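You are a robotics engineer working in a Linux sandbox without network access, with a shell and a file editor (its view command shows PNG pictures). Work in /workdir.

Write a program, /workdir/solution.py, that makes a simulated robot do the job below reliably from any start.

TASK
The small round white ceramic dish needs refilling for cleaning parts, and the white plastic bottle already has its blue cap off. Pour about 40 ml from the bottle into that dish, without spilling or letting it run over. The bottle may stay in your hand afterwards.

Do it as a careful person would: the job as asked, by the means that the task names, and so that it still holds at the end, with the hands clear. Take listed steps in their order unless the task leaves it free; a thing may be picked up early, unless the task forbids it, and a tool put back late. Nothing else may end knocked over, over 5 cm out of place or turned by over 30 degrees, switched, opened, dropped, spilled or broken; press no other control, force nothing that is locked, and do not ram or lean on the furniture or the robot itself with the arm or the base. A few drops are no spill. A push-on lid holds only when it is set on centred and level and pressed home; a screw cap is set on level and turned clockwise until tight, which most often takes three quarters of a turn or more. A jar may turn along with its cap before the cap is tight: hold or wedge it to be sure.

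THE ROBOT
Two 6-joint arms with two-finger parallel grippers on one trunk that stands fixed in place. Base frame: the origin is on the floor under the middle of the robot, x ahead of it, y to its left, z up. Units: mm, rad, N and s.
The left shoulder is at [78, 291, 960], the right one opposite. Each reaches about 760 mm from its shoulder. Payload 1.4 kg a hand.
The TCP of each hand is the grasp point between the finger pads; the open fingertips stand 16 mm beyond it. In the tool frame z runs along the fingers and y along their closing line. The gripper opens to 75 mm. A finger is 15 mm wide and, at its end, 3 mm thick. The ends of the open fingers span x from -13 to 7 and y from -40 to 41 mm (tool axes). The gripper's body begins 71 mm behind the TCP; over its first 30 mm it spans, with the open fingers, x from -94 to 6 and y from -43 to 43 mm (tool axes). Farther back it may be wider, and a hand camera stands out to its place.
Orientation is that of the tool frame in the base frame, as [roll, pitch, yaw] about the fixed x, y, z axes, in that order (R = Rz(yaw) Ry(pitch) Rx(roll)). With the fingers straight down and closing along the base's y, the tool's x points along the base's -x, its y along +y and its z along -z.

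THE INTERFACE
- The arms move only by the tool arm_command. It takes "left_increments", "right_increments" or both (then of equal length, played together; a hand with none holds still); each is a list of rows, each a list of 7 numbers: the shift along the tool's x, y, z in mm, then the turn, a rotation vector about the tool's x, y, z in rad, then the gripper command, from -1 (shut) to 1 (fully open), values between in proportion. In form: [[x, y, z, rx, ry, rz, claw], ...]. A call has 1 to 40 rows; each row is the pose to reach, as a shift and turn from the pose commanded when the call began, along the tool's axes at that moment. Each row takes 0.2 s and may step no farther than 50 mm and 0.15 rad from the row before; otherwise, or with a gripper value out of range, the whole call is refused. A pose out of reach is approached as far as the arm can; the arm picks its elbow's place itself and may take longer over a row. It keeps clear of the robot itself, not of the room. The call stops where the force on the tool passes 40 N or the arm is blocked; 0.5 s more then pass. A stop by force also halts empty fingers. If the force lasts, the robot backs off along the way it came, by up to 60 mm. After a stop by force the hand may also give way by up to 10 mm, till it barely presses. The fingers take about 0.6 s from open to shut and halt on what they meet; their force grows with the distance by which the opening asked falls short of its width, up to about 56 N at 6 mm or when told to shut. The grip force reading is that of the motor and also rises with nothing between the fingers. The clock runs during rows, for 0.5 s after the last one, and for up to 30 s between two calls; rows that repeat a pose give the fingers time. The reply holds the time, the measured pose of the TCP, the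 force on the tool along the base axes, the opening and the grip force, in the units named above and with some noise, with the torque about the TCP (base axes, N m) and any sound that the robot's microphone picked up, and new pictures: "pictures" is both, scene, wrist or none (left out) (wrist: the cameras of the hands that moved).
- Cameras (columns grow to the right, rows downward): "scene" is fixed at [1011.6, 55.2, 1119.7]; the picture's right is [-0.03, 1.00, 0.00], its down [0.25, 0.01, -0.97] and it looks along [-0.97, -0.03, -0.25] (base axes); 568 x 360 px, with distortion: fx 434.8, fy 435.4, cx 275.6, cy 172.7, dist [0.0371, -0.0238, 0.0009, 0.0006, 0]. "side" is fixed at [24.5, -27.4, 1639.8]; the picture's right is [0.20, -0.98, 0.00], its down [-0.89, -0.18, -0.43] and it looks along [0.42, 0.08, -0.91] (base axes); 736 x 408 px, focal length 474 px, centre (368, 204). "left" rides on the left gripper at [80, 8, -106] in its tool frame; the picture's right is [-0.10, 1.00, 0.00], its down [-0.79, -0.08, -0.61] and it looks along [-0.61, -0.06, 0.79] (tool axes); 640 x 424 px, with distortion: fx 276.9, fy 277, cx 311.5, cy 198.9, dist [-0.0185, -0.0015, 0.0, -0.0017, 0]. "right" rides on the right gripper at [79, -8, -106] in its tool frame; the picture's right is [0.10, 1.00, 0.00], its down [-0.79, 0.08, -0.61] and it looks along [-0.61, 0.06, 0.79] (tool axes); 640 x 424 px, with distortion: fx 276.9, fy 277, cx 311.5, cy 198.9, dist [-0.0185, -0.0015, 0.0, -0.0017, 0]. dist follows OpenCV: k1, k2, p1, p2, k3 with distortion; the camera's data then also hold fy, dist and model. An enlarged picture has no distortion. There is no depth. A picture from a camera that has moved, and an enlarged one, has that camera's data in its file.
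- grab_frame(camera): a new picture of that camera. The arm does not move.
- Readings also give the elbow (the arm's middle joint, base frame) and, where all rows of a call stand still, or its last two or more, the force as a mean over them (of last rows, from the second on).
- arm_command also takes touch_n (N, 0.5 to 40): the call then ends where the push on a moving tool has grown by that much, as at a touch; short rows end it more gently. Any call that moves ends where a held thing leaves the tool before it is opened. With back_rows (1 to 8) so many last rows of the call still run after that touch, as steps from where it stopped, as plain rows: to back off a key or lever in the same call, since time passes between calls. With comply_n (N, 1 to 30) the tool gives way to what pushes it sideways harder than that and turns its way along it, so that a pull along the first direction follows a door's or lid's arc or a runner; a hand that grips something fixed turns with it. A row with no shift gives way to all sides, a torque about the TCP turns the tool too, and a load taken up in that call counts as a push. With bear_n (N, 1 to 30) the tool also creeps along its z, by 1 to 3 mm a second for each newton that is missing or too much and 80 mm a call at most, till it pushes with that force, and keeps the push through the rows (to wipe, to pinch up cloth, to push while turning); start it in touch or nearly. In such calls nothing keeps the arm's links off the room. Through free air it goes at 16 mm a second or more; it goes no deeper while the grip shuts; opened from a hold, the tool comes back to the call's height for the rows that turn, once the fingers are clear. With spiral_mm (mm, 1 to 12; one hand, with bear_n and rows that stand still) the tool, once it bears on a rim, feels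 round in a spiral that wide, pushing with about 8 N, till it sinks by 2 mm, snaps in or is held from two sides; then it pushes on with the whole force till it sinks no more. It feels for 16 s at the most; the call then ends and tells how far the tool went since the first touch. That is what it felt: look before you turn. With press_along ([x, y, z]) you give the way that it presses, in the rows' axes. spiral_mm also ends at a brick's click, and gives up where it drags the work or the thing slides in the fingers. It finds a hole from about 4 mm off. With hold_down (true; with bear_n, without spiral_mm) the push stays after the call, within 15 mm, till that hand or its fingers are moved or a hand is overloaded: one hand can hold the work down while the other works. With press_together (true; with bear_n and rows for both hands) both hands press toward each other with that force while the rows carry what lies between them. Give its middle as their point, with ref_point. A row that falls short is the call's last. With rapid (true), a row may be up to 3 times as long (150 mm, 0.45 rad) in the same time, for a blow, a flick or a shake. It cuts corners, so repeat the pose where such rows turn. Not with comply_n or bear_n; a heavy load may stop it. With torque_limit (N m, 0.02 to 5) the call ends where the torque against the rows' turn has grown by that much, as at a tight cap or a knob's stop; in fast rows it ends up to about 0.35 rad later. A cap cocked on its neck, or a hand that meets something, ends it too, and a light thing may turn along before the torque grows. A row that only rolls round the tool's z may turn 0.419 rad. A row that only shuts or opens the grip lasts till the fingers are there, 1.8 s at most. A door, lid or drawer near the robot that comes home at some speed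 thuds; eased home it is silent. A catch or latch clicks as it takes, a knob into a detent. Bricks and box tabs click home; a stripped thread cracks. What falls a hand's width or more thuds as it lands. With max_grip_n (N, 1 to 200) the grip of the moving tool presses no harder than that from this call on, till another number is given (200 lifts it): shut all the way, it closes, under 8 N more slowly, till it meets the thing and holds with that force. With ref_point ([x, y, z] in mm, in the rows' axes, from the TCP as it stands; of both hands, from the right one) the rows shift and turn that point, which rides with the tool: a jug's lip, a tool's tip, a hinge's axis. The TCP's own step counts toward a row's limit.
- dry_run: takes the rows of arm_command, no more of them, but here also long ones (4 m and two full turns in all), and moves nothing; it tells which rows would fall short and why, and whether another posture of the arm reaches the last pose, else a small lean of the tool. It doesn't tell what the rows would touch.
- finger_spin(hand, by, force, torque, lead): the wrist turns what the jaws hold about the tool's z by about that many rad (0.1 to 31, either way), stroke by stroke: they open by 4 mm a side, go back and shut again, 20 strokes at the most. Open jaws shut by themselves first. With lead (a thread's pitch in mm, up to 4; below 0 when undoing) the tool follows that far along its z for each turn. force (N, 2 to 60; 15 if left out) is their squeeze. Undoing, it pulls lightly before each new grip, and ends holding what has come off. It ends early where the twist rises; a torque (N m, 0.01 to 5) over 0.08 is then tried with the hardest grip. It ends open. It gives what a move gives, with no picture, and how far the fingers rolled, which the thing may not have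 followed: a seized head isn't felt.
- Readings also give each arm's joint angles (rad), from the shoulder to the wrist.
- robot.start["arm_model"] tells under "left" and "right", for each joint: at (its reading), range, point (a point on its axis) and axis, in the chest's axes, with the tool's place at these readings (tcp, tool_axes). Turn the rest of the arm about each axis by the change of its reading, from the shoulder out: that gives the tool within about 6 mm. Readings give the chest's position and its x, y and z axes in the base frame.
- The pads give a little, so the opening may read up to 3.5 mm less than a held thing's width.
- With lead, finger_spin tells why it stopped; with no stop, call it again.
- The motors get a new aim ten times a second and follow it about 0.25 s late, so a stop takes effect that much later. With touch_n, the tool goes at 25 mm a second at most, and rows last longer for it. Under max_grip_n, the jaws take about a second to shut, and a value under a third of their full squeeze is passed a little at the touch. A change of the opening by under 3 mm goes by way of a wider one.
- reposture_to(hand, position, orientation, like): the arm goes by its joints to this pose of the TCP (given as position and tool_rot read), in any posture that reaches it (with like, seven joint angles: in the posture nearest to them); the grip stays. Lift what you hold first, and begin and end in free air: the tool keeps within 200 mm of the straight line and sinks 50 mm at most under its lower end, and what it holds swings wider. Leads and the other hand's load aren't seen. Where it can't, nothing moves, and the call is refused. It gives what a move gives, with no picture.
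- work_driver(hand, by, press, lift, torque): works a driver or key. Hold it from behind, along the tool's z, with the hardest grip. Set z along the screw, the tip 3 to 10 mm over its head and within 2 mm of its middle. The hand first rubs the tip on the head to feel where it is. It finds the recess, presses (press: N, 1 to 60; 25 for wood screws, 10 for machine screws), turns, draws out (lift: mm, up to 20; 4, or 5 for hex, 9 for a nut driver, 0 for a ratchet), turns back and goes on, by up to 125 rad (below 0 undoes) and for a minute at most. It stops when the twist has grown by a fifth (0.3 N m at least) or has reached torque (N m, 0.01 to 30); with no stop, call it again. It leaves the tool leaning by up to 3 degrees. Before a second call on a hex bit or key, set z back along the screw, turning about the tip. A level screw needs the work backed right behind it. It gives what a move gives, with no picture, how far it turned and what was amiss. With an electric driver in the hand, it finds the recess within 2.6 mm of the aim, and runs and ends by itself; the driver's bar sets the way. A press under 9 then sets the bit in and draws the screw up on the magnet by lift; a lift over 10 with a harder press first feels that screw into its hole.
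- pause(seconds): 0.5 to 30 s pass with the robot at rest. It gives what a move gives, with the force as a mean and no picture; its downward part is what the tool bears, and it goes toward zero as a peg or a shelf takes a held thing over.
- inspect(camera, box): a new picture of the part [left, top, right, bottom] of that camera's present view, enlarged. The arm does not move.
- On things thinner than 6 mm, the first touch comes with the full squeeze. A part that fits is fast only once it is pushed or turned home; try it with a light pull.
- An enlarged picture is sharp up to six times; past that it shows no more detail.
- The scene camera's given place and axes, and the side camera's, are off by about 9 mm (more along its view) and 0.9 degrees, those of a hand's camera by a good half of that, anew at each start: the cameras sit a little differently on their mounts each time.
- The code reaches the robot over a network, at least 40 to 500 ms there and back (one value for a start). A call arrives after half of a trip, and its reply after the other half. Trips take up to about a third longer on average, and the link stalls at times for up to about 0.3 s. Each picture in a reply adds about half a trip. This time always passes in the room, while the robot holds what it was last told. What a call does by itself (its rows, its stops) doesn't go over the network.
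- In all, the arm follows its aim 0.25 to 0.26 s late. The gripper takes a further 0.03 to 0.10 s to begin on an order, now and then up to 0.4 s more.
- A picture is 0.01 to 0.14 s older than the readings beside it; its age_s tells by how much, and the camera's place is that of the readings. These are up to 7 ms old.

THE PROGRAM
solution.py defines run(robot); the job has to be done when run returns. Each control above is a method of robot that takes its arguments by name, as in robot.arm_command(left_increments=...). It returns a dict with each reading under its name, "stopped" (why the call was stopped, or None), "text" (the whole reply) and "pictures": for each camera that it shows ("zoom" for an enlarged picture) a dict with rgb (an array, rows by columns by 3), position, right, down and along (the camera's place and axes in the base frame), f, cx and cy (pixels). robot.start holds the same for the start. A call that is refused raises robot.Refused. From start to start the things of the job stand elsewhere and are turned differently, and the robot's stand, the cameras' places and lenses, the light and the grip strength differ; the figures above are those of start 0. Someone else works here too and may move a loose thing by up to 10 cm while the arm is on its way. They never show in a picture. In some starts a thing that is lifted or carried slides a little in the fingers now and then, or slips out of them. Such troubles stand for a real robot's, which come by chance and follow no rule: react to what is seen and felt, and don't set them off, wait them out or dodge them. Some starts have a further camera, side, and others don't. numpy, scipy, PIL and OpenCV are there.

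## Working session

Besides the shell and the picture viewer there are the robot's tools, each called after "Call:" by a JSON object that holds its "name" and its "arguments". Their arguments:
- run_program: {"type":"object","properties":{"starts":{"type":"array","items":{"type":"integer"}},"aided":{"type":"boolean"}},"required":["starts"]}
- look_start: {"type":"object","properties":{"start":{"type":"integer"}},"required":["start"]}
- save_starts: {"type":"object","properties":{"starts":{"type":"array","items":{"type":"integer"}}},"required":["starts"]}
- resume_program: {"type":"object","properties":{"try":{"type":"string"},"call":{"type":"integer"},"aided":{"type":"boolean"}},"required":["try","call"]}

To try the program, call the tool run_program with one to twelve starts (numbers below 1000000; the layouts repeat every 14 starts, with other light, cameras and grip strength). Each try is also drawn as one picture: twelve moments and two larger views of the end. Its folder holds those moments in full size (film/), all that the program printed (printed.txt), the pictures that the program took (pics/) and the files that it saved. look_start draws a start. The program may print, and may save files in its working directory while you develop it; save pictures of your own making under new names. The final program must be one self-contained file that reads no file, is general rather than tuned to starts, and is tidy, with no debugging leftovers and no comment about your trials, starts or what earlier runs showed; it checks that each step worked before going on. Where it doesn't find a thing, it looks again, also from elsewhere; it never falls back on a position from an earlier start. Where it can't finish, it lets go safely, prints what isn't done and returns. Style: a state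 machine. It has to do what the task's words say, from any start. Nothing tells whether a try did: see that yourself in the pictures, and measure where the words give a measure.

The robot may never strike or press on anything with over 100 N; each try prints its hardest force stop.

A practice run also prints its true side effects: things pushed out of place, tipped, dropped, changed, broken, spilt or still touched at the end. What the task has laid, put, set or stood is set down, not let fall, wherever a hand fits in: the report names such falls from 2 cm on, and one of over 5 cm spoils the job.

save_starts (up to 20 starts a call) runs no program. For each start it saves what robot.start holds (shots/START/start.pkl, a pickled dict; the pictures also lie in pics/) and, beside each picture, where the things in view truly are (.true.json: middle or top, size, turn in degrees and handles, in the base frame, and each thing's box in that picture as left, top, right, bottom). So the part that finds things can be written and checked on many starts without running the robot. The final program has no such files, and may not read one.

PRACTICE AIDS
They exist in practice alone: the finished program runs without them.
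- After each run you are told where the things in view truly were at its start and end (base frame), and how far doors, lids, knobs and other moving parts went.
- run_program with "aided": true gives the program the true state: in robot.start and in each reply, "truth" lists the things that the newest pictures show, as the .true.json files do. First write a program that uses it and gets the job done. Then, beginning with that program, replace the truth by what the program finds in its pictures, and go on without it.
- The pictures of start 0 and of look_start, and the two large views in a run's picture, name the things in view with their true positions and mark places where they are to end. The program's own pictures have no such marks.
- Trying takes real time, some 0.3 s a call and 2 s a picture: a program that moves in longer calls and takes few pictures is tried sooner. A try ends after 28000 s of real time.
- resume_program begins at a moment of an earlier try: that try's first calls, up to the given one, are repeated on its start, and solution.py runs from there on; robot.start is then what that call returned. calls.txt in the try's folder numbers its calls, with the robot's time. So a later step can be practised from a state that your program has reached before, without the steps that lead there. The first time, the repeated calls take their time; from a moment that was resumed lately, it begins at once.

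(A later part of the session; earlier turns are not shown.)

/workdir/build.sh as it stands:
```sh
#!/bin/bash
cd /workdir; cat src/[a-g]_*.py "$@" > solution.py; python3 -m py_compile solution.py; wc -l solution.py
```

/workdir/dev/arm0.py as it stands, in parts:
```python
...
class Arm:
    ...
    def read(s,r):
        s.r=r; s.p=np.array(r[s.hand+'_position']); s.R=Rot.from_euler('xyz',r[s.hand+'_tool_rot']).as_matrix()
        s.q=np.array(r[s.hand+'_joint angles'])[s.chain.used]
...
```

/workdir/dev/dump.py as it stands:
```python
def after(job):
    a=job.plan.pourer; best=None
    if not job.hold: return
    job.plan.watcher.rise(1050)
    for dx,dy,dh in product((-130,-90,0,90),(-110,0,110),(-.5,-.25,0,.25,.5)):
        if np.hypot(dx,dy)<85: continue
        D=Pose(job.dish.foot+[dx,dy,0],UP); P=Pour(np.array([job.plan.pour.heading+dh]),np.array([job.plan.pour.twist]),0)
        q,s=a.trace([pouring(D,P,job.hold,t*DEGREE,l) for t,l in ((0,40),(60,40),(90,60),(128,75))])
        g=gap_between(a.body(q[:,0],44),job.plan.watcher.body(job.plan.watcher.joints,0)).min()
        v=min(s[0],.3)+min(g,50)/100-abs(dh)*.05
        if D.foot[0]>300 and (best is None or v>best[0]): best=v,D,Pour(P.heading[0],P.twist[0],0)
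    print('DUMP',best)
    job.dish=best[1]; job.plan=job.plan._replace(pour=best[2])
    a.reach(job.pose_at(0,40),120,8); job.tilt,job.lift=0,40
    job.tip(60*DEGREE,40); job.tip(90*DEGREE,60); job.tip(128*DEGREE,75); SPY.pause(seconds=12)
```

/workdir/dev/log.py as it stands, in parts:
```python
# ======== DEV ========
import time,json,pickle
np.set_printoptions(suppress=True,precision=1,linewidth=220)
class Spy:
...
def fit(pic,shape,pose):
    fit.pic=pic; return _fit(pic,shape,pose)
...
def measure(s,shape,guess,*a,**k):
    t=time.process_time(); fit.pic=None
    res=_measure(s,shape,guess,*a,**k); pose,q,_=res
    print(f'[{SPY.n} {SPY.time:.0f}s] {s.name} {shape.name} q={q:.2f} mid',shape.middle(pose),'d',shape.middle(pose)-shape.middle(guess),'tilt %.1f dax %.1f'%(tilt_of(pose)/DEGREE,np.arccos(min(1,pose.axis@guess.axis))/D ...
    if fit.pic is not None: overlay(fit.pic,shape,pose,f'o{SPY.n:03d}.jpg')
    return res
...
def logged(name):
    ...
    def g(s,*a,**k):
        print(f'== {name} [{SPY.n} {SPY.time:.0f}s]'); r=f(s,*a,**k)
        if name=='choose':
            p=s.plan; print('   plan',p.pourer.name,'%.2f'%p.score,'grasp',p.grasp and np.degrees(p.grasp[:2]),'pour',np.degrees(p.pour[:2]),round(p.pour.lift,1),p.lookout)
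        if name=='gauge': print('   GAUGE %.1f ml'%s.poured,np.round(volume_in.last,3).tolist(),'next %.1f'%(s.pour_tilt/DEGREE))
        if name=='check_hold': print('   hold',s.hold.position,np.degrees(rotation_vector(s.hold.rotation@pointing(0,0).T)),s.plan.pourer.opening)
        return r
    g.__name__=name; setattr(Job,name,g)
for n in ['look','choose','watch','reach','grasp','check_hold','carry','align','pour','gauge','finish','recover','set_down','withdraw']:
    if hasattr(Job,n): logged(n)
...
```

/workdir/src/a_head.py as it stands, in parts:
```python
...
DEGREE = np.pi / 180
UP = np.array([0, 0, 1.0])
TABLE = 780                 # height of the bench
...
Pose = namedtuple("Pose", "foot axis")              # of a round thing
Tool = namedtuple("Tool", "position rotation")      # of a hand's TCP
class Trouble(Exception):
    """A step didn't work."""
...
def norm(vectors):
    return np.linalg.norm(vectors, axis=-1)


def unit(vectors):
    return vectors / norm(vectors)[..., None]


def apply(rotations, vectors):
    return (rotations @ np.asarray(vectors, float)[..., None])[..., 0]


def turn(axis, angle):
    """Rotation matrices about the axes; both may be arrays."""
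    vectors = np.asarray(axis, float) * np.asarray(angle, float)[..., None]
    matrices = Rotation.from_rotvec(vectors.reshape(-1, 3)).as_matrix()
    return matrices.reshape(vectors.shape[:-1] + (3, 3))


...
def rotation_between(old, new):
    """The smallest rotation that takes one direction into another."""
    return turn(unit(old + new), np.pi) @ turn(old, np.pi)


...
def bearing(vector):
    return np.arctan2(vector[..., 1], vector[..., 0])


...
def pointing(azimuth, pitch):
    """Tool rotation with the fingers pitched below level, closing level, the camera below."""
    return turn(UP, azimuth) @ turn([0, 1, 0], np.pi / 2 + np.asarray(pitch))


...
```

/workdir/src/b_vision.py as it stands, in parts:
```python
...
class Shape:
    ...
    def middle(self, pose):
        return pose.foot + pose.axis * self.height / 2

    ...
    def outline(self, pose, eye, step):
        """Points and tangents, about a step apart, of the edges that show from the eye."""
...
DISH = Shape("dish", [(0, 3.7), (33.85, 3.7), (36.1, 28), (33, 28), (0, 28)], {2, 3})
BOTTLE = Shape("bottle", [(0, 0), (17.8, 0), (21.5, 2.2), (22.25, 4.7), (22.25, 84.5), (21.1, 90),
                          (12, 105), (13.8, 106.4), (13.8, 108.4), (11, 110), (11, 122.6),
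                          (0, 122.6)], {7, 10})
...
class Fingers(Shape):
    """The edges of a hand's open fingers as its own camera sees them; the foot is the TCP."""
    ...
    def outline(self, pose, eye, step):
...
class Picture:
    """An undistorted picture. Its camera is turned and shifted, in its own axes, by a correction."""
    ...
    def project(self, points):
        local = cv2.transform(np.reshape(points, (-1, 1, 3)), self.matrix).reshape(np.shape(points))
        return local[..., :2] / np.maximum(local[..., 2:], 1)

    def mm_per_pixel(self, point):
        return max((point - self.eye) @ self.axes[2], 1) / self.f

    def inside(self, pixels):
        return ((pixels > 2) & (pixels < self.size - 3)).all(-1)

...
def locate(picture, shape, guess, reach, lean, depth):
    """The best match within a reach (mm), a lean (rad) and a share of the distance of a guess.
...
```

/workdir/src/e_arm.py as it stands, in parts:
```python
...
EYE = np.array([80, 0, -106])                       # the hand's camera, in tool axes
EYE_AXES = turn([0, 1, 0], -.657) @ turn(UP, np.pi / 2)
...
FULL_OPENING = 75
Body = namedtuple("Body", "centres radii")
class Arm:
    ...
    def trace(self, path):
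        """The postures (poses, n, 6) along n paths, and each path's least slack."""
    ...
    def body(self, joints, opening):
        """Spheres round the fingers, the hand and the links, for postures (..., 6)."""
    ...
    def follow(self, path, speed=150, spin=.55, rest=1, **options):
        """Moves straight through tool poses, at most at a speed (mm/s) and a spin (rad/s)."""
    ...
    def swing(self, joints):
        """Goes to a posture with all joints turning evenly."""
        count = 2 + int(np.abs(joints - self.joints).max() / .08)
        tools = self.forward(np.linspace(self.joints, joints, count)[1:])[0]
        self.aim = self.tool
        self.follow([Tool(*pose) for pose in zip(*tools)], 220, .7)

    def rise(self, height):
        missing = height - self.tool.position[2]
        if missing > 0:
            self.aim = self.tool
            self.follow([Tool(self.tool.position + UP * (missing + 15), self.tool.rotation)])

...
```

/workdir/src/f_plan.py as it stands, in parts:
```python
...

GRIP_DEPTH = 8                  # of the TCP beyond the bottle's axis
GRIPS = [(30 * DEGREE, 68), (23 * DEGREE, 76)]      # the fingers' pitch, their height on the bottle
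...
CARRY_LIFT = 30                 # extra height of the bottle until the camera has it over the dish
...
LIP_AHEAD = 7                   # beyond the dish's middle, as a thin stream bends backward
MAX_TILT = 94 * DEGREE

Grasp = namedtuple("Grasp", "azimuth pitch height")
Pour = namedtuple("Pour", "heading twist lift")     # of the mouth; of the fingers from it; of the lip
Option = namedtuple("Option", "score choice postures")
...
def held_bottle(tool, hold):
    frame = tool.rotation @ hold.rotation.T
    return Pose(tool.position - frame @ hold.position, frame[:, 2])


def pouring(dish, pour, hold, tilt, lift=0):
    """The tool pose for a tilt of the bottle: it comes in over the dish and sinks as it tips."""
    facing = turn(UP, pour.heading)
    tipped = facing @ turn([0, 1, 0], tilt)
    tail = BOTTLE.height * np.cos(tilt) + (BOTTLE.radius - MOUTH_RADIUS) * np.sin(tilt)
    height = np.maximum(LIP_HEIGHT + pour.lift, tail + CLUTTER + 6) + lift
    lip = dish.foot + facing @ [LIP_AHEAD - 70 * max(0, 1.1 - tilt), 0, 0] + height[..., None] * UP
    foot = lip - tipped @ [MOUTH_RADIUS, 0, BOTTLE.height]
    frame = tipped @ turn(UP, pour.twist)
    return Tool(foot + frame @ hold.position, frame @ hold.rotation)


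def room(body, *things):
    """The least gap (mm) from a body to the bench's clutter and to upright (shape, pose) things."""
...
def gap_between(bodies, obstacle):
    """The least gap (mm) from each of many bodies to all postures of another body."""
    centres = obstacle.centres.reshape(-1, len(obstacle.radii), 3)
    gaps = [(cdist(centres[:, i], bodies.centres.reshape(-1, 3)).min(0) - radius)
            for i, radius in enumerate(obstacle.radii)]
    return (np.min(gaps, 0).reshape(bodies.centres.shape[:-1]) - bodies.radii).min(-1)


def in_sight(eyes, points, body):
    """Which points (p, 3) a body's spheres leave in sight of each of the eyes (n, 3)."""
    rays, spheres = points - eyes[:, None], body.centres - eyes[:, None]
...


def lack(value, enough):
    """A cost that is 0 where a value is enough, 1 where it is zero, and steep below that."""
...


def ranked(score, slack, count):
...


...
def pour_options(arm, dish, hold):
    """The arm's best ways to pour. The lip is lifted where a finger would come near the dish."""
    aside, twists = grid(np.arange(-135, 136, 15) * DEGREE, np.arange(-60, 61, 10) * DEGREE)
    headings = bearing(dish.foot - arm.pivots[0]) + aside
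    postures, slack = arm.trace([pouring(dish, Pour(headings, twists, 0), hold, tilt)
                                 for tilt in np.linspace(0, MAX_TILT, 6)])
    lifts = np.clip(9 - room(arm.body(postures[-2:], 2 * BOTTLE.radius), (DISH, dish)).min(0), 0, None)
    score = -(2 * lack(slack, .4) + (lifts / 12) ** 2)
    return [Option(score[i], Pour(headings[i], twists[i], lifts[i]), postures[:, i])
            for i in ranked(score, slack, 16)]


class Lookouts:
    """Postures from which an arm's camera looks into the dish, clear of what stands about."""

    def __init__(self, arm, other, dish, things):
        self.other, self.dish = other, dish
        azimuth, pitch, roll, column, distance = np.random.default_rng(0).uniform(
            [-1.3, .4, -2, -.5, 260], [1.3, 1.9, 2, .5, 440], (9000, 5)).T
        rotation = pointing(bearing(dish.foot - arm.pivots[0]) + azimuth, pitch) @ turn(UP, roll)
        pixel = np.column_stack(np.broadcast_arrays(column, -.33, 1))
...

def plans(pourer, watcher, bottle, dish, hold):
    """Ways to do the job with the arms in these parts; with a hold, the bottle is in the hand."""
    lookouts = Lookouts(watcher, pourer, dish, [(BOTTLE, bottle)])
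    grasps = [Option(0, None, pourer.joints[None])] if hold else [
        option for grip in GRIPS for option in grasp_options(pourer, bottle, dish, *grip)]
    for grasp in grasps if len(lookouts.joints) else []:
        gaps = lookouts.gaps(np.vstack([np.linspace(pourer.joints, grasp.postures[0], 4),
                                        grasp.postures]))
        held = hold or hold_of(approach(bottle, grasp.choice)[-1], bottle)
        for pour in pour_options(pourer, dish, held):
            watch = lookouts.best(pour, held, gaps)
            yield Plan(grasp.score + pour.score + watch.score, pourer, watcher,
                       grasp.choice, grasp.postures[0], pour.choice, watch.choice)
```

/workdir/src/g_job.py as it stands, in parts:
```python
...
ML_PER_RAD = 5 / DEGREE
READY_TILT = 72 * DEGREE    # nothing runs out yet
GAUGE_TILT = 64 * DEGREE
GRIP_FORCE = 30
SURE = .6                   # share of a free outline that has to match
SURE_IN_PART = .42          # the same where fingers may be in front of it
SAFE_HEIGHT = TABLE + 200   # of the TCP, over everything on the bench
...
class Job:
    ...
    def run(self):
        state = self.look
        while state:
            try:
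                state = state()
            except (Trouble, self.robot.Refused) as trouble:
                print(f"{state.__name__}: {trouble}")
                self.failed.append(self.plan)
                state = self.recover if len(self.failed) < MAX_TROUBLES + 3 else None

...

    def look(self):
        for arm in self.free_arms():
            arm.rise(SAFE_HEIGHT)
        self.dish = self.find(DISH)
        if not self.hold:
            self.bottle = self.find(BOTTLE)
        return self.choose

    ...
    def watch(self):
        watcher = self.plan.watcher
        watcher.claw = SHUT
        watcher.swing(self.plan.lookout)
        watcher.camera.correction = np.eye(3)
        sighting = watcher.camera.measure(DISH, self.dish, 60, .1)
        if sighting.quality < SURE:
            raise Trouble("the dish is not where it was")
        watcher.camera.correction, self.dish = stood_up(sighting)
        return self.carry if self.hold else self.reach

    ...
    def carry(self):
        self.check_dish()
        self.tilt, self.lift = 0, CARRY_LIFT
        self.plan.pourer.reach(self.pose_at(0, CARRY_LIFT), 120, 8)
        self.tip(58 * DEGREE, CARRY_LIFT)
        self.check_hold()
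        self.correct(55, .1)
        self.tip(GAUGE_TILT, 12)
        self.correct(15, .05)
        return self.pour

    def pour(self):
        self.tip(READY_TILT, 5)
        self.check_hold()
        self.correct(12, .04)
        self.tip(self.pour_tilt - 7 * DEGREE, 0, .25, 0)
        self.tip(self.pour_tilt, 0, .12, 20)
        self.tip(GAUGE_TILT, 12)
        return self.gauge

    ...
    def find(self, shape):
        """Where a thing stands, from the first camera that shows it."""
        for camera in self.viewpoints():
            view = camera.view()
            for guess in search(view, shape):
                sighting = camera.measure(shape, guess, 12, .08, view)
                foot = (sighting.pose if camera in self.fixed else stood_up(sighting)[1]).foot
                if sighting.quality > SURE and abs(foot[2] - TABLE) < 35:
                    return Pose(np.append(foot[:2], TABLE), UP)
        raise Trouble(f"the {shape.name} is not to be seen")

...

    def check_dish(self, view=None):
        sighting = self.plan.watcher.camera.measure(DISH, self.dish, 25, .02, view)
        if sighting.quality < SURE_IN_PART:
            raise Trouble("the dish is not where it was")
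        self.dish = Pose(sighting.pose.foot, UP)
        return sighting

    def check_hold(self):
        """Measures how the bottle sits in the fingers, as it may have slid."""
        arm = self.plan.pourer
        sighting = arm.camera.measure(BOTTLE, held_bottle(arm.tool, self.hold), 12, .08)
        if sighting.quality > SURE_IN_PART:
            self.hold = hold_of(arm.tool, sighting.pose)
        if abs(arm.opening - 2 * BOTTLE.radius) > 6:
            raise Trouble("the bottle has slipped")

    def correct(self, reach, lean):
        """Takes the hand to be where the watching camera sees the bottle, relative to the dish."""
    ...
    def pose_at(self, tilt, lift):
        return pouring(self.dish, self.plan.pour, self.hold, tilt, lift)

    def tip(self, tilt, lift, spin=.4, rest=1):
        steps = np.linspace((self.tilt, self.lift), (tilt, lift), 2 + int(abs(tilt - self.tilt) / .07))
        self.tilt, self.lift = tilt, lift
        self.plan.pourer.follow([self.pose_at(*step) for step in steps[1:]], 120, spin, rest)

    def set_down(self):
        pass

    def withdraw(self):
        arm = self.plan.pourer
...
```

```bash
cd /workdir/src; cat > d_camera.py <<'E'
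Sighting = namedtuple("Sighting", "pose quality picture")


def stood_up(sighting):
    """The turn of the camera that makes a thing stand upright, and where its foot is then."""
    fix, eye = rotation_between(sighting.pose.axis, UP), sighting.picture.eye
    return fix, eye + fix @ (sighting.pose.foot - eye)


class Camera:
    """One of the robot's cameras, with what is known of the error in its given place."""

    def __init__(self, robot, name):
        self.robot, self.name = robot, name
        self.mount = np.zeros(3)
        self.unlevel()

    def unlevel(self):
        self.turned, self.shifted = np.eye(3), self.mount

    def level(self, sighting):
        """Corrects a resting camera so that a thing stands upright on the bench. Returns its pose."""
        axes, (fix, foot) = sighting.picture.axes, stood_up(sighting)
        self.turned = axes @ fix.T @ axes.T
        self.shifted = axes @ fix.T @ (self.mount @ axes + UP * (TABLE - foot[2]))
        return Pose(np.append(foot[:2], TABLE), UP)

    def calibrate(self, tool, opening):
        """Finds how a hand's camera sits on its mount, from where it sees the fingers."""
        view, fingers = self.view(), Fingers(tool.rotation, opening)
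        guess = Pose(tool.position, tool.rotation[:, 2])
        pose, quality = fit(view, fingers, locate(view, fingers, guess, 11, .01, .13))
        if quality > .6:
            self.mount = self.mount + view.axes @ (tool.position - pose.foot)
            self.unlevel()

    def view(self):
        reply = self.robot.grab_frame(camera=self.name)
        return Picture(reply["pictures"][self.name], self.turned, self.shifted)

    def close_up(self, view, shape, pose):
        """An enlarged picture of a thing, unless it nearly fills the view."""
        pixels = view.project(shape.outline(pose, view.eye, 5)[0])
        low, high = pixels.min(0), pixels.max(0)
        extent = high - low + 28 / view.mm_per_pixel(shape.middle(pose))
        size = view.size * max((extent / view.size).max(), 1 / 6)
        if size[0] > .7 * view.size[0]:
            return view
        corner = np.clip((low + high - size) / 2, 0, view.size - size)
        reply = self.robot.inspect(camera=self.name, box=[int(v) for v in (*corner, *corner + size)])
        return Picture(reply["pictures"]["zoom"], self.turned, self.shifted)

    def measure(self, shape, guess, reach, lean, view=None):
        """Looks for a thing within a reach (mm) and a lean (rad) of a guess."""
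        view = view or self.view()
        if not view.inside(view.project(shape.middle(guess))):
            return Sighting(guess, 0, view)
        depth = .01 + .7 * reach / norm(shape.middle(guess) - view.eye)
        if reach > 10:
            guess = locate(view, shape, guess, reach, lean, depth)
            reach, lean, depth = 5, .06, .12
        picture = self.close_up(view, shape, guess)
        pose = locate(picture, shape, guess, reach, lean, depth)
        return Sighting(*fit(picture, shape, pose), picture)


E
python3 - <<'E'
s=open('f_plan.py').read()
s=s.replace("GRIP_DEPTH = 8 ","GRIP_DEPTH = 2 ")
s=s.replace('''MAX_TILT = 94 * DEGREE
''','''FIRST_LOOK = 58 * DEGREE, CARRY_LIFT        # tilt and lift at which the bottle is first measured
READY = 72 * DEGREE, 5          # nothing runs out yet
MAX_TILT = 94 * DEGREE
STAGES = [(0, CARRY_LIFT), (.5, CARRY_LIFT), FIRST_LOOK, READY, (84 * DEGREE, 0), (MAX_TILT, 0)]
''')
s=s.replace('''Pour(headings, twists, 0), hold, tilt)
                                 for tilt in np.linspace(0, MAX_TILT, 6)])''','''Pour(headings, twists, 0), hold, *stage)
                                 for stage in STAGES])''').replace("hold, tilt, lift=0)","hold, tilt, lift)")
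a=s.index('class Lookouts'); b=s.index('def plans')
s=s[:a]+'''def spine(bottle):
    return bottle.foot + np.outer(np.linspace(0, BOTTLE.height, 7), bottle.axis)


class Lookouts:
    """Postures from which an arm's camera looks into the dish, clear of what stands about."""

    def __init__(self, arm, other, dish, bottle):
        self.other, self.dish = other, dish
        azimuth, pitch, roll, column, distance = np.random.default_rng(0).uniform(
            [-1.3, .4, -2, -.7, 260], [1.3, 1.9, 2, .7, 440], (12000, 5)).T
        rotation = pointing(bearing(dish.foot - arm.pivots[0]) + azimuth, pitch) @ turn(UP, roll)
        sight = apply(rotation @ EYE_AXES, unit(np.column_stack(np.broadcast_arrays(column, -.33, 1))))
        eyes = dish.foot + UP * 35 - sight * distance[:, None]
        slant = np.arcsin(-sight[:, 2]) - 37 * DEGREE
        keep = np.abs(slant) < 12 * DEGREE
        rotation, eyes, distance, slant = rotation[keep], eyes[keep], distance[keep], slant[keep]
        (joints,), slack = arm.trace([Tool(eyes - rotation @ EYE, rotation)])
        way = arm.body(np.linspace(arm.joints, joints, 6)[1:], 0)
        self.rim = dish.foot + turn(UP, np.arange(10) * np.pi / 5) @ [DISH.radius, 0, DISH.height]
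        score = -(2 * lack(slack, .3) + 2 * lack(room(way, (BOTTLE, bottle)).min(0) - 30, 40)
                  + 3 * lack(gap_between(way, other.body(other.joints, FULL_OPENING)).min(0), 40)
                  + 3 * (1 - in_sight(eyes, self.rim, Body(spine(bottle), 30)).mean(1))
                  + (distance - 260) / 600 + 4 * slant ** 2)
        best = ranked(score, slack, 600)
        self.joints, self.eyes, self.score = joints[best], eyes[best], score[best]
        self.axes, self.body = rotation[best] @ EYE_AXES, arm.body(joints[best], 0)

    def gaps(self, postures):
        return gap_between(self.body, self.other.body(postures, FULL_OPENING))

    def hidden(self, marks, posture):
        """The share of the marks that lies near the picture's edge or behind either hand."""
        x, y, z = np.moveaxis((marks - self.eyes[:, None]) @ self.axes, 2, 0)
        framed = (np.abs(x) < .95 * z) & (y > -.58 * z) & (y < np.abs(x) - .25 * z)
        seen = in_sight(self.eyes, marks, self.other.body(posture, 2 * BOTTLE.radius))
        return 1 - (framed & seen).mean(1)

    def best(self, pour, hold, gaps):
        """The best one for a pour: clear of the other arm, with a free view from the side."""
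        around = np.arccos(np.cos(bearing(self.eyes - self.dish.foot) - pour.choice.heading))
        score = self.score - (3 * lack(np.minimum(gaps, self.gaps(pour.postures)), 60)
                              + (around - 85 * DEGREE) ** 2)
        for stage in (FIRST_LOOK, READY):
            bottle = held_bottle(pouring(self.dish, pour.choice, hold, *stage), hold)
            posture = pour.postures[STAGES.index(stage)]
            score -= 2 * self.hidden(spine(bottle), posture) + 1.5 * self.hidden(self.rim, posture)
        return Option(score.max(), self.joints[score.argmax()], None)


'''+s[b:]
s=s.replace("Lookouts(watcher, pourer, dish, [(BOTTLE, bottle)])","Lookouts(watcher, pourer, dish, held_bottle(pourer.tool, hold) if hold else bottle)")
open('f_plan.py','w').write(s)

s=open('g_job.py').read()
s=s.replace('''READY_TILT = 72 * DEGREE    # nothing runs out yet
GAUGE_TILT = 64 * DEGREE
''','''RESTING = 64 * DEGREE, 14   # tilt and lift between two pours
''').replace("SURE = .6 ","SURE = .66")
s=s.replace('''        state = self.look
        while''','''        state = self.prepare
        while''')
s=s.replace('''    def look(self):
''','''    def prepare(self):
        for arm in self.arms:
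            arm.camera.calibrate(arm.tool, arm.opening)
        return self.look

    def look(self):
''')
s=s.replace('''            arm.rise(SAFE_HEIGHT)
        self.dish''','''            arm.rise(SAFE_HEIGHT)
            arm.camera.unlevel()
        self.dish''')
s=s.replace('''        watcher.camera.correction = np.eye(3)
        sighting = watcher.camera.measure(DISH, self.dish, 60, .1)''','''        sighting = watcher.camera.measure(DISH, self.dish, 70, .1)''')
s=s.replace("watcher.camera.correction, self.dish = stood_up(sighting)","self.dish = watcher.camera.level(sighting)")
s=s.replace("self.tip(58 * DEGREE, CARRY_LIFT)","self.tip(*FIRST_LOOK)").replace("self.tip(GAUGE_TILT, 12)","self.tip(*RESTING)").replace("self.tip(READY_TILT, 5)","self.tip(*READY)")
s=s.replace('''        self.tip(self.pour_tilt - 7 * DEGREE, 0, .25, 0)
        self.tip(self.pour_tilt, 0, .12, 20)
''','''        self.tip(self.pour_tilt, 0, spin=.14, rest=20)
''').replace("self.correct(12, .04)","self.correct(10, .04)")
s=s.replace('''foot = (sighting.pose if camera in self.fixed else stood_up(sighting)[1]).foot''','''foot = sighting.pose.foot if camera in self.fixed else stood_up(sighting)[1]''')
a=s.index('    def check_dish'); b=s.index('    def check_hold')
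s=s[:a]+'''    def check_dish(self, view=None):
        camera = self.plan.watcher.camera
        view = view or camera.view()
        for reach in (4, 30):
            sighting = camera.measure(DISH, self.dish, reach, .01, view)
            if sighting.quality > SURE and abs(sighting.pose.foot[2] - TABLE) < 6:
                self.dish = Pose(sighting.pose.foot, UP)
                return sighting
        raise Trouble("the dish is not where it was")

'''+s[b:]
s=s.replace("held_bottle(arm.tool, self.hold), 12, .08)","held_bottle(arm.tool, self.hold), 10, .08)")
a=s.index('    def tip('); b=s.index('    def set_down')
s=s[:a]+'''    def tip(self, tilt, lift, spin=.4, rest=1):
        """Tilts the bottle. Any lifting comes first, as the hand sags when it turns back."""
        shares = np.linspace(0, 1, 2 + int(abs(tilt - self.tilt) / .06))[1:]
        tilts = np.interp(shares, [0, 1], [self.tilt, tilt])
        lifts = np.interp(shares, [0, .1 if lift > self.lift else 1], [self.lift, lift])
        self.tilt, self.lift = tilt, lift
        self.plan.pourer.follow(list(map(self.pose_at, tilts, lifts)), 120, spin, rest)

'''+s[b:]
open('g_job.py','w').write(s)
s=open('../dev/log.py').read()
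s=s.replace("import time,json,pickle\n","import time,json,pickle,builtins\nLOG=open('log.txt','w')\ndef print(*a,show=None):\n    builtins.print(*a,file=LOG,flush=True)\n    if show or (show is None and not str(a[0]).startswith(('[','==','   h'))): builtins.print(*a)\n")
s=s.replace("print('   plan'","print('  plan'").replace(",'%.1fs'%(time.process_time()-t))",")")
s=s.replace("for n in ['look'","_cal=Camera.calibrate\ndef cal(s,*a):\n    _cal(s,*a); print('[ mount',s.name,s.mount)\nCamera.calibrate=cal\nfor n in ['look'")
open('../dev/log.py','w').write(s)
s=open('../dev/dump.py').read().replace("    job.plan.watcher.rise(1050)\n","    w=job.plan.watcher; w.swing(w.joints*.5+.5*np.array([-.2,0,1.7,1.2,1.57,0]))\n").replace("print('DUMP',best)","print('[DUMP',best)")
open('../dev/dump.py','w').write(s)
E
cd /workdir; OMP_NUM_THREADS=1 python3 dev/p1.py | cut -c1-90; ./build.sh dev/log.py dev/dump.py
```

```text
0 l tot -1.02 az -75 pitch 29 | head 29 (59) tw -40 lift 6 | az -92 el 36 d 331[ 0.31  0.7
0 r tot -1.02 az 61 pitch 29 | head -21 (-59) tw 50 lift 8 | az 88 el 30 d 292[ 0.11  0.51
1 l tot -0.87 az -31 pitch 29 | head 13 (59) tw -40 lift 6 | az -88 el 36 d 346[ 0.12  0.4
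1 r tot -1.71 az 16 pitch 29 | head -10 (-45) tw 29 lift 3 | az 84 el 29 d 382[ 0.27  0.52
2 l tot -1.40 az -29 pitch 29 | head -128 (-90) tw 40 lift 6 | az 55 el 36 d 331[ 0.1   0.
2 r tot -1.42 az 41 pitch 29 | head -31 (-59) tw 29 lift 3 | az 89 el 30 d 292[ 0.31  0.75
3 l tot -1.03 az -29 pitch 29 | head 30 (59) tw -29 lift 3 | az -92 el 39 d 359[ 0.4   0.3
3 r tot -2.38 az 42 pitch 23 | head 136 (90) tw -40 lift 6 | az -83 el 40 d 321[ 0.19  0.7
4 l tot -0.78 az -30 pitch 29 | head 17 (59) tw -50 lift 8 | az -89 el 36 d 331[ 0.09  0.3
4 r tot -1.81 az 40 pitch 29 | head 105 (75) tw -20 lift 0 | az -46 el 29 d 347[ 0.28  0.7
5 l tot -1.21 az 3 pitch 29 | head 10 (59) tw -50 lift 8 | az -87 el 36 d 331[-0.07  0.19 
5 r tot -0.49 az 57 pitch 29 | head -19 (-45) tw 29 lift 3 | az 87 el 30 d 322[ 0.49  0.77
6 l tot -2.69 az -7 pitch 23 | head -131 (-105) tw 59 lift 8 | az 50 el 30 d 376[ 0.11  0.
6 r tot -1.58 az 23 pitch 29 | head 121 (90) tw -59 lift 11 | az -50 el 30 d 292[ 0.12  0.
7 l tot -0.80 az -15 pitch 29 | head 18 (59) tw -50 lift 8 | az -88 el 36 d 331[ 0.1   0.3
7 r tot -1.35 az 46 pitch 29 | head 120 (90) tw -29 lift 3 | az -50 el 31 d 340[ 0.33  0.8
8 l tot -1.13 az -50 pitch 29 | head -148 (-89) tw 50 lift 8 | az 54 el 29 d 291[-0.33  0.
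8 r tot -1.21 az 7 pitch 29 | head -29 (-45) tw 10 lift 0 | az 95 el 30 d 434[ 0.5   0.66 
9 l tot -1.19 az -44 pitch 29 | head -145 (-90) tw 59 lift 11 | az 78 el 34 d 291[-0.15  0
9 r tot -1.15 az 31 pitch 29 | head -33 (-45) tw 29 lift 3 | az 95 el 33 d 384[ 0.58  0.84
10 l tot -1.35 az -25 pitch 29 | head -134 (-90) tw 50 lift 8 | az 56 el 32 d 294[ 0.05  0
10 r tot -1.70 az 40 pitch 29 | head 114 (90) tw -40 lift 6 | az -56 el 29 d 347[ 0.35  0.
11 l tot -1.35 az -35 pitch 29 | head -135 (-90) tw 50 lift 8 | az 56 el 32 d 294[ 0.01  0
11 r tot -1.96 az 36 pitch 29 | head 82 (59) tw -20 lift 0 | az 83 el 30 d 422[ 1.08 -0.05
12 l tot -1.22 az -39 pitch 29 | head -138 (-90) tw 50 lift 8 | az 49 el 29 d 291[-0.09  0
12 r tot -1.59 az 36 pitch 29 | head -53 (-75) tw 29 lift 3 | az 121 el 29 d 398[ 0.31  0.
13 l tot -1.22 az -41 pitch 29 | head -143 (-90) tw 50 lift 8 | az 50 el 29 d 291[-0.23  0
13 r tot -1.12 az 45 pitch 29 | head -28 (-45) tw 29 lift 3 | az 90 el 29 d 398[ 0.42  0.5
1012 solution.py
```

Call:
{"name": "run_program", "arguments": {"starts": [4,0,6], "aided": true}}

```text
start 4: the program ran to its end; ended at 173 s after 99 calls; force stops 0; side effects: spilled 29 ml or g; something was spilt; picture: runs/014_start4/film.png
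truly, at the start (base frame, mm): alcohol bottle middle [475.0, 56.0, 841.0], turned 21.0 degrees; cleaning dish middle [461.0, -67.0, 794.0], turned 8.0 degrees; alcohol bottle cap middle [400.0, 120.0, 787.0], turned 90.0 degrees; orange right-turning propeller middle [611.0, -142.0, 783.0], turned -134.0 degrees
truly, at the end (base frame, mm): alcohol bottle middle [367.0, -147.0, 955.0], turned -49.0 degrees; cleaning dish middle [461.0, -67.0, 794.0], turned 8.0 degrees; capacitor middle [621.0, -251.0, 790.0], turned -170.0 degrees; spare battery connector middle [663.0, -253.0, 784.0], turned 131.0 degrees; battery lead middle [676.0, -311.0, 790.0]; orange right-turning propeller middle [611.0, -142.0, 783.0], turned -134.0 degrees; battery lead middle [683.0, -311.0, 790.0]; purple flight battery middle [670.0, -395.0, 795.0], turned -92.0 degrees; purple battery plug middle [689.0, -251.0, 784.0], turned 96.0 degrees; alcohol bottle cap middle [400.0, 120.0, 787.0], turned 90.0 degrees; purple standoff middle [705.0, -254.0, 783.0], turned 90.0 degrees; orange left-turning propeller middle [626.0, 0.0, 783.0], turned -171.0 degrees; charger start key middle [770.0, -415.0, 828.0], slid to -0.0 (shut 0.0, open 2.0); battery charger cord middle [685.0, -538.0, 802.0]; green left-turning propeller middle [715.0, -92.0, 783.0], turned 152.0 degrees; battery checker middle [795.0, -318.0, 793.0], turned 90.0 degrees
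truly, parts that move: transmitter model wheel turns from 0 (shut) to 360 (open) degrees: -0 at the start, -0 to -0 on the way, -0 at the end; arm switch turns from -16 (shut) to 16 (open) degrees: -16 at the start, -16 to -16 on the way, -16 at the end; beeper switch turns from -16 (shut) to 16 (open) degrees: -16 at the start, -16 to -16 on the way, -16 at the end; charger start key slides from 0 (shut) to 2 (open) mm: -0 at the start, -0 to -0 on the way, -0 at the end
  plan left -0.60 grasp [-29.7  30. ] pour [ 17.4 -40. ] 6.4 [ 0.1  0.5  1.2  1.1  1.  -1.5]
   GAUGE 18.0 ml [0.073, 10.9] next 91.5
   SHORT left hand out of reach, approached as far as the arm can row 17 (row 17: the arm can't take that pose from this posture; short by 4.0 mm and 0.035 rad) [0.569, 1.407, 0.0, 0.316, 1.33, 0.784, 0.623] [0.148, 0.529, 0.0, 1.232, 1.138, 0.972, -1.485]
pour: the left arm stopped: out of reach
  plan left -0.86 grasp None pour [ 17.4 -50. ] 10.5 [ 0.1  0.3  1.6  0.6  0.8 -1.7]
watch: the dish is not where it was
  plan left -1.28 grasp None pour [-132.6   50. ] 10.3 [ 0.   0.2  2.   0.2  0.8 -1.2]
   GAUGE 46.6 ml [0.085, 20.0] next 91.5
Done: the dish holds about 47 ml.

start 0: the program ran to its end; ended at 193 s after 86 calls; force stops 0; side effects: spilled 36 ml or g; something was spilt; picture: runs/014_start0/film.png
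truly, at the start (base frame, mm): alcohol bottle middle [325.0, 30.0, 841.0], turned 87.0 degrees; cleaning dish middle [492.0, 45.0, 794.0], turned -80.0 degrees; alcohol bottle cap middle [400.0, 170.0, 787.0], turned 90.0 degrees; orange left-turning propeller middle [626.0, 50.0, 783.0], turned -171.0 degrees; orange right-turning propeller middle [611.0, -92.0, 783.0], turned -134.0 degrees; capacitor middle [621.0, -201.0, 790.0], turned -170.0 degrees
truly, at the end (base frame, mm): alcohol bottle middle [449.0, -32.0, 946.0], turned -162.0 degrees; cleaning dish middle [492.0, 45.0, 794.0], turned -80.0 degrees; capacitor middle [621.0, -201.0, 790.0], turned -170.0 degrees; orange right-turning propeller middle [611.0, -92.0, 783.0], turned -134.0 degrees; spare battery connector middle [663.0, -203.0, 784.0], turned 131.0 degrees; alcohol bottle cap middle [400.0, 170.0, 787.0], turned 90.0 degrees; orange left-turning propeller middle [626.0, 50.0, 783.0], turned -171.0 degrees; battery lead middle [676.0, -261.0, 790.0]; battery lead middle [684.0, -261.0, 790.0]; purple flight battery middle [670.0, -345.0, 795.0], turned -92.0 degrees; purple battery plug middle [689.0, -201.0, 784.0], turned 96.0 degrees; purple standoff middle [705.0, -204.0, 783.0], turned 90.0 degrees; green left-turning propeller middle [715.0, -41.0, 783.0], turned 152.0 degrees; battery charger plug middle [602.0, -510.0, 828.0], turned 90.0 degrees; charger start key middle [770.0, -365.0, 828.0], slid to -0.0 (shut 0.0, open 2.0); battery checker middle [795.0, -268.0, 793.0], turned 90.0 degrees
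truly, parts that move: transmitter model wheel turns from 0 (shut) to 360 (open) degrees: -0 at the start, -0 to -0 on the way, -0 at the end; yaw stick turns from 0 (shut) to 22 (open) degrees: -0 at the start, -0 to -0 on the way, -0 at the end; roll stick turns from 0 (shut) to 22 (open) degrees: -0 at the start, -0 to -0 on the way, -0 at the end; pitch stick turns from 0 (shut) to 24 (open) degrees: -0.1 at the start, -0.1 to -0.1 on the way, -0.1 at the end; beeper switch turns from -16 (shut) to 16 (open) degrees: -16 at the start, -16 to -16 on the way, -16 at the end; arm switch turns from -16 (shut) to 16 (open) degrees: -16 at the start, -16 to -16 on the way, -16 at the end; charger mode switch turns from -18 (shut) to 18 (open) degrees: -18 at the start, -18 to -18 on the way, -18 at the end; charger start key slides from 0 (shut) to 2 (open) mm: -0 at the start, -0 to -0 on the way, -0 at the end
  plan left -1.03 grasp [-14.5  30. ] pour [ 30. -40.] 6.4 [ 0.3  0.7  1.1  0.8  0.8 -1.6]
   SHORT left hand out of reach, approached as far as the arm can row 1 (row 1: the arm would meet the robot's body; short by 10.0 mm and 0.0 rad) [1.295, -0.096, 0.0, 2.576, -0.194, 2.428, 0.674] [0.321, 0.714, 0.0, 1.058, 0.782, 0.838, -1.566]
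reach: the left arm stopped: out of reach
  plan left -1.29 grasp [-74.5  30. ] pour [-120.   50.] 8.5 [ 0.3  0.8  1.   0.8  0.9 -1.2]
   GAUGE 27.1 ml [0.104, 13.8] next 90.1
   GAUGE 39.4 ml [0.101, 17.7] next 90.1
Done: the dish holds about 39 ml.

start 6: the program ran to its end; ended at 126 s after 67 calls; force stops 0; side effects: spilled 35 ml or g; something was spilt; picture: runs/014_start6/film.png
truly, at the start (base frame, mm): alcohol bottle middle [692.0, -28.0, 841.0], turned -62.0 degrees; cleaning dish middle [605.0, 30.0, 794.0], turned 166.0 degrees; alcohol bottle cap middle [650.0, 220.0, 787.0], turned 90.0 degrees
truly, at the end (base frame, mm): alcohol bottle middle [475.0, 96.0, 957.0], turned 57.0 degrees; cleaning dish middle [605.0, 30.0, 794.0], turned 166.0 degrees; alcohol bottle cap middle [650.0, 220.0, 787.0], turned 90.0 degrees; orange left-turning propeller middle [876.0, 100.0, 783.0], turned -171.0 degrees
truly, parts that move: beeper switch turns from -16 (shut) to 16 (open) degrees: -16 at the start, -16 to -16 on the way, -16 at the end; arm switch turns from -16 (shut) to 16 (open) degrees: -16 at the start, -16 to -16 on the way, -16 at the end; transmitter model wheel turns from 0 (shut) to 360 (open) degrees: -0 at the start, -0 to -0 on the way, -0 at the end
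  plan right -2.64 grasp [23.3 23. ] pour [120.8 -60. ] 8.5 [ 0.1  0.8  1.2  0.5  0.6 -1.8]
   GAUGE 23.6 ml [0.099, 12.7] next 90.8
   GAUGE 40.3 ml [0.097, 18.0] next 90.8
Done: the dish holds about 40 ml.
```

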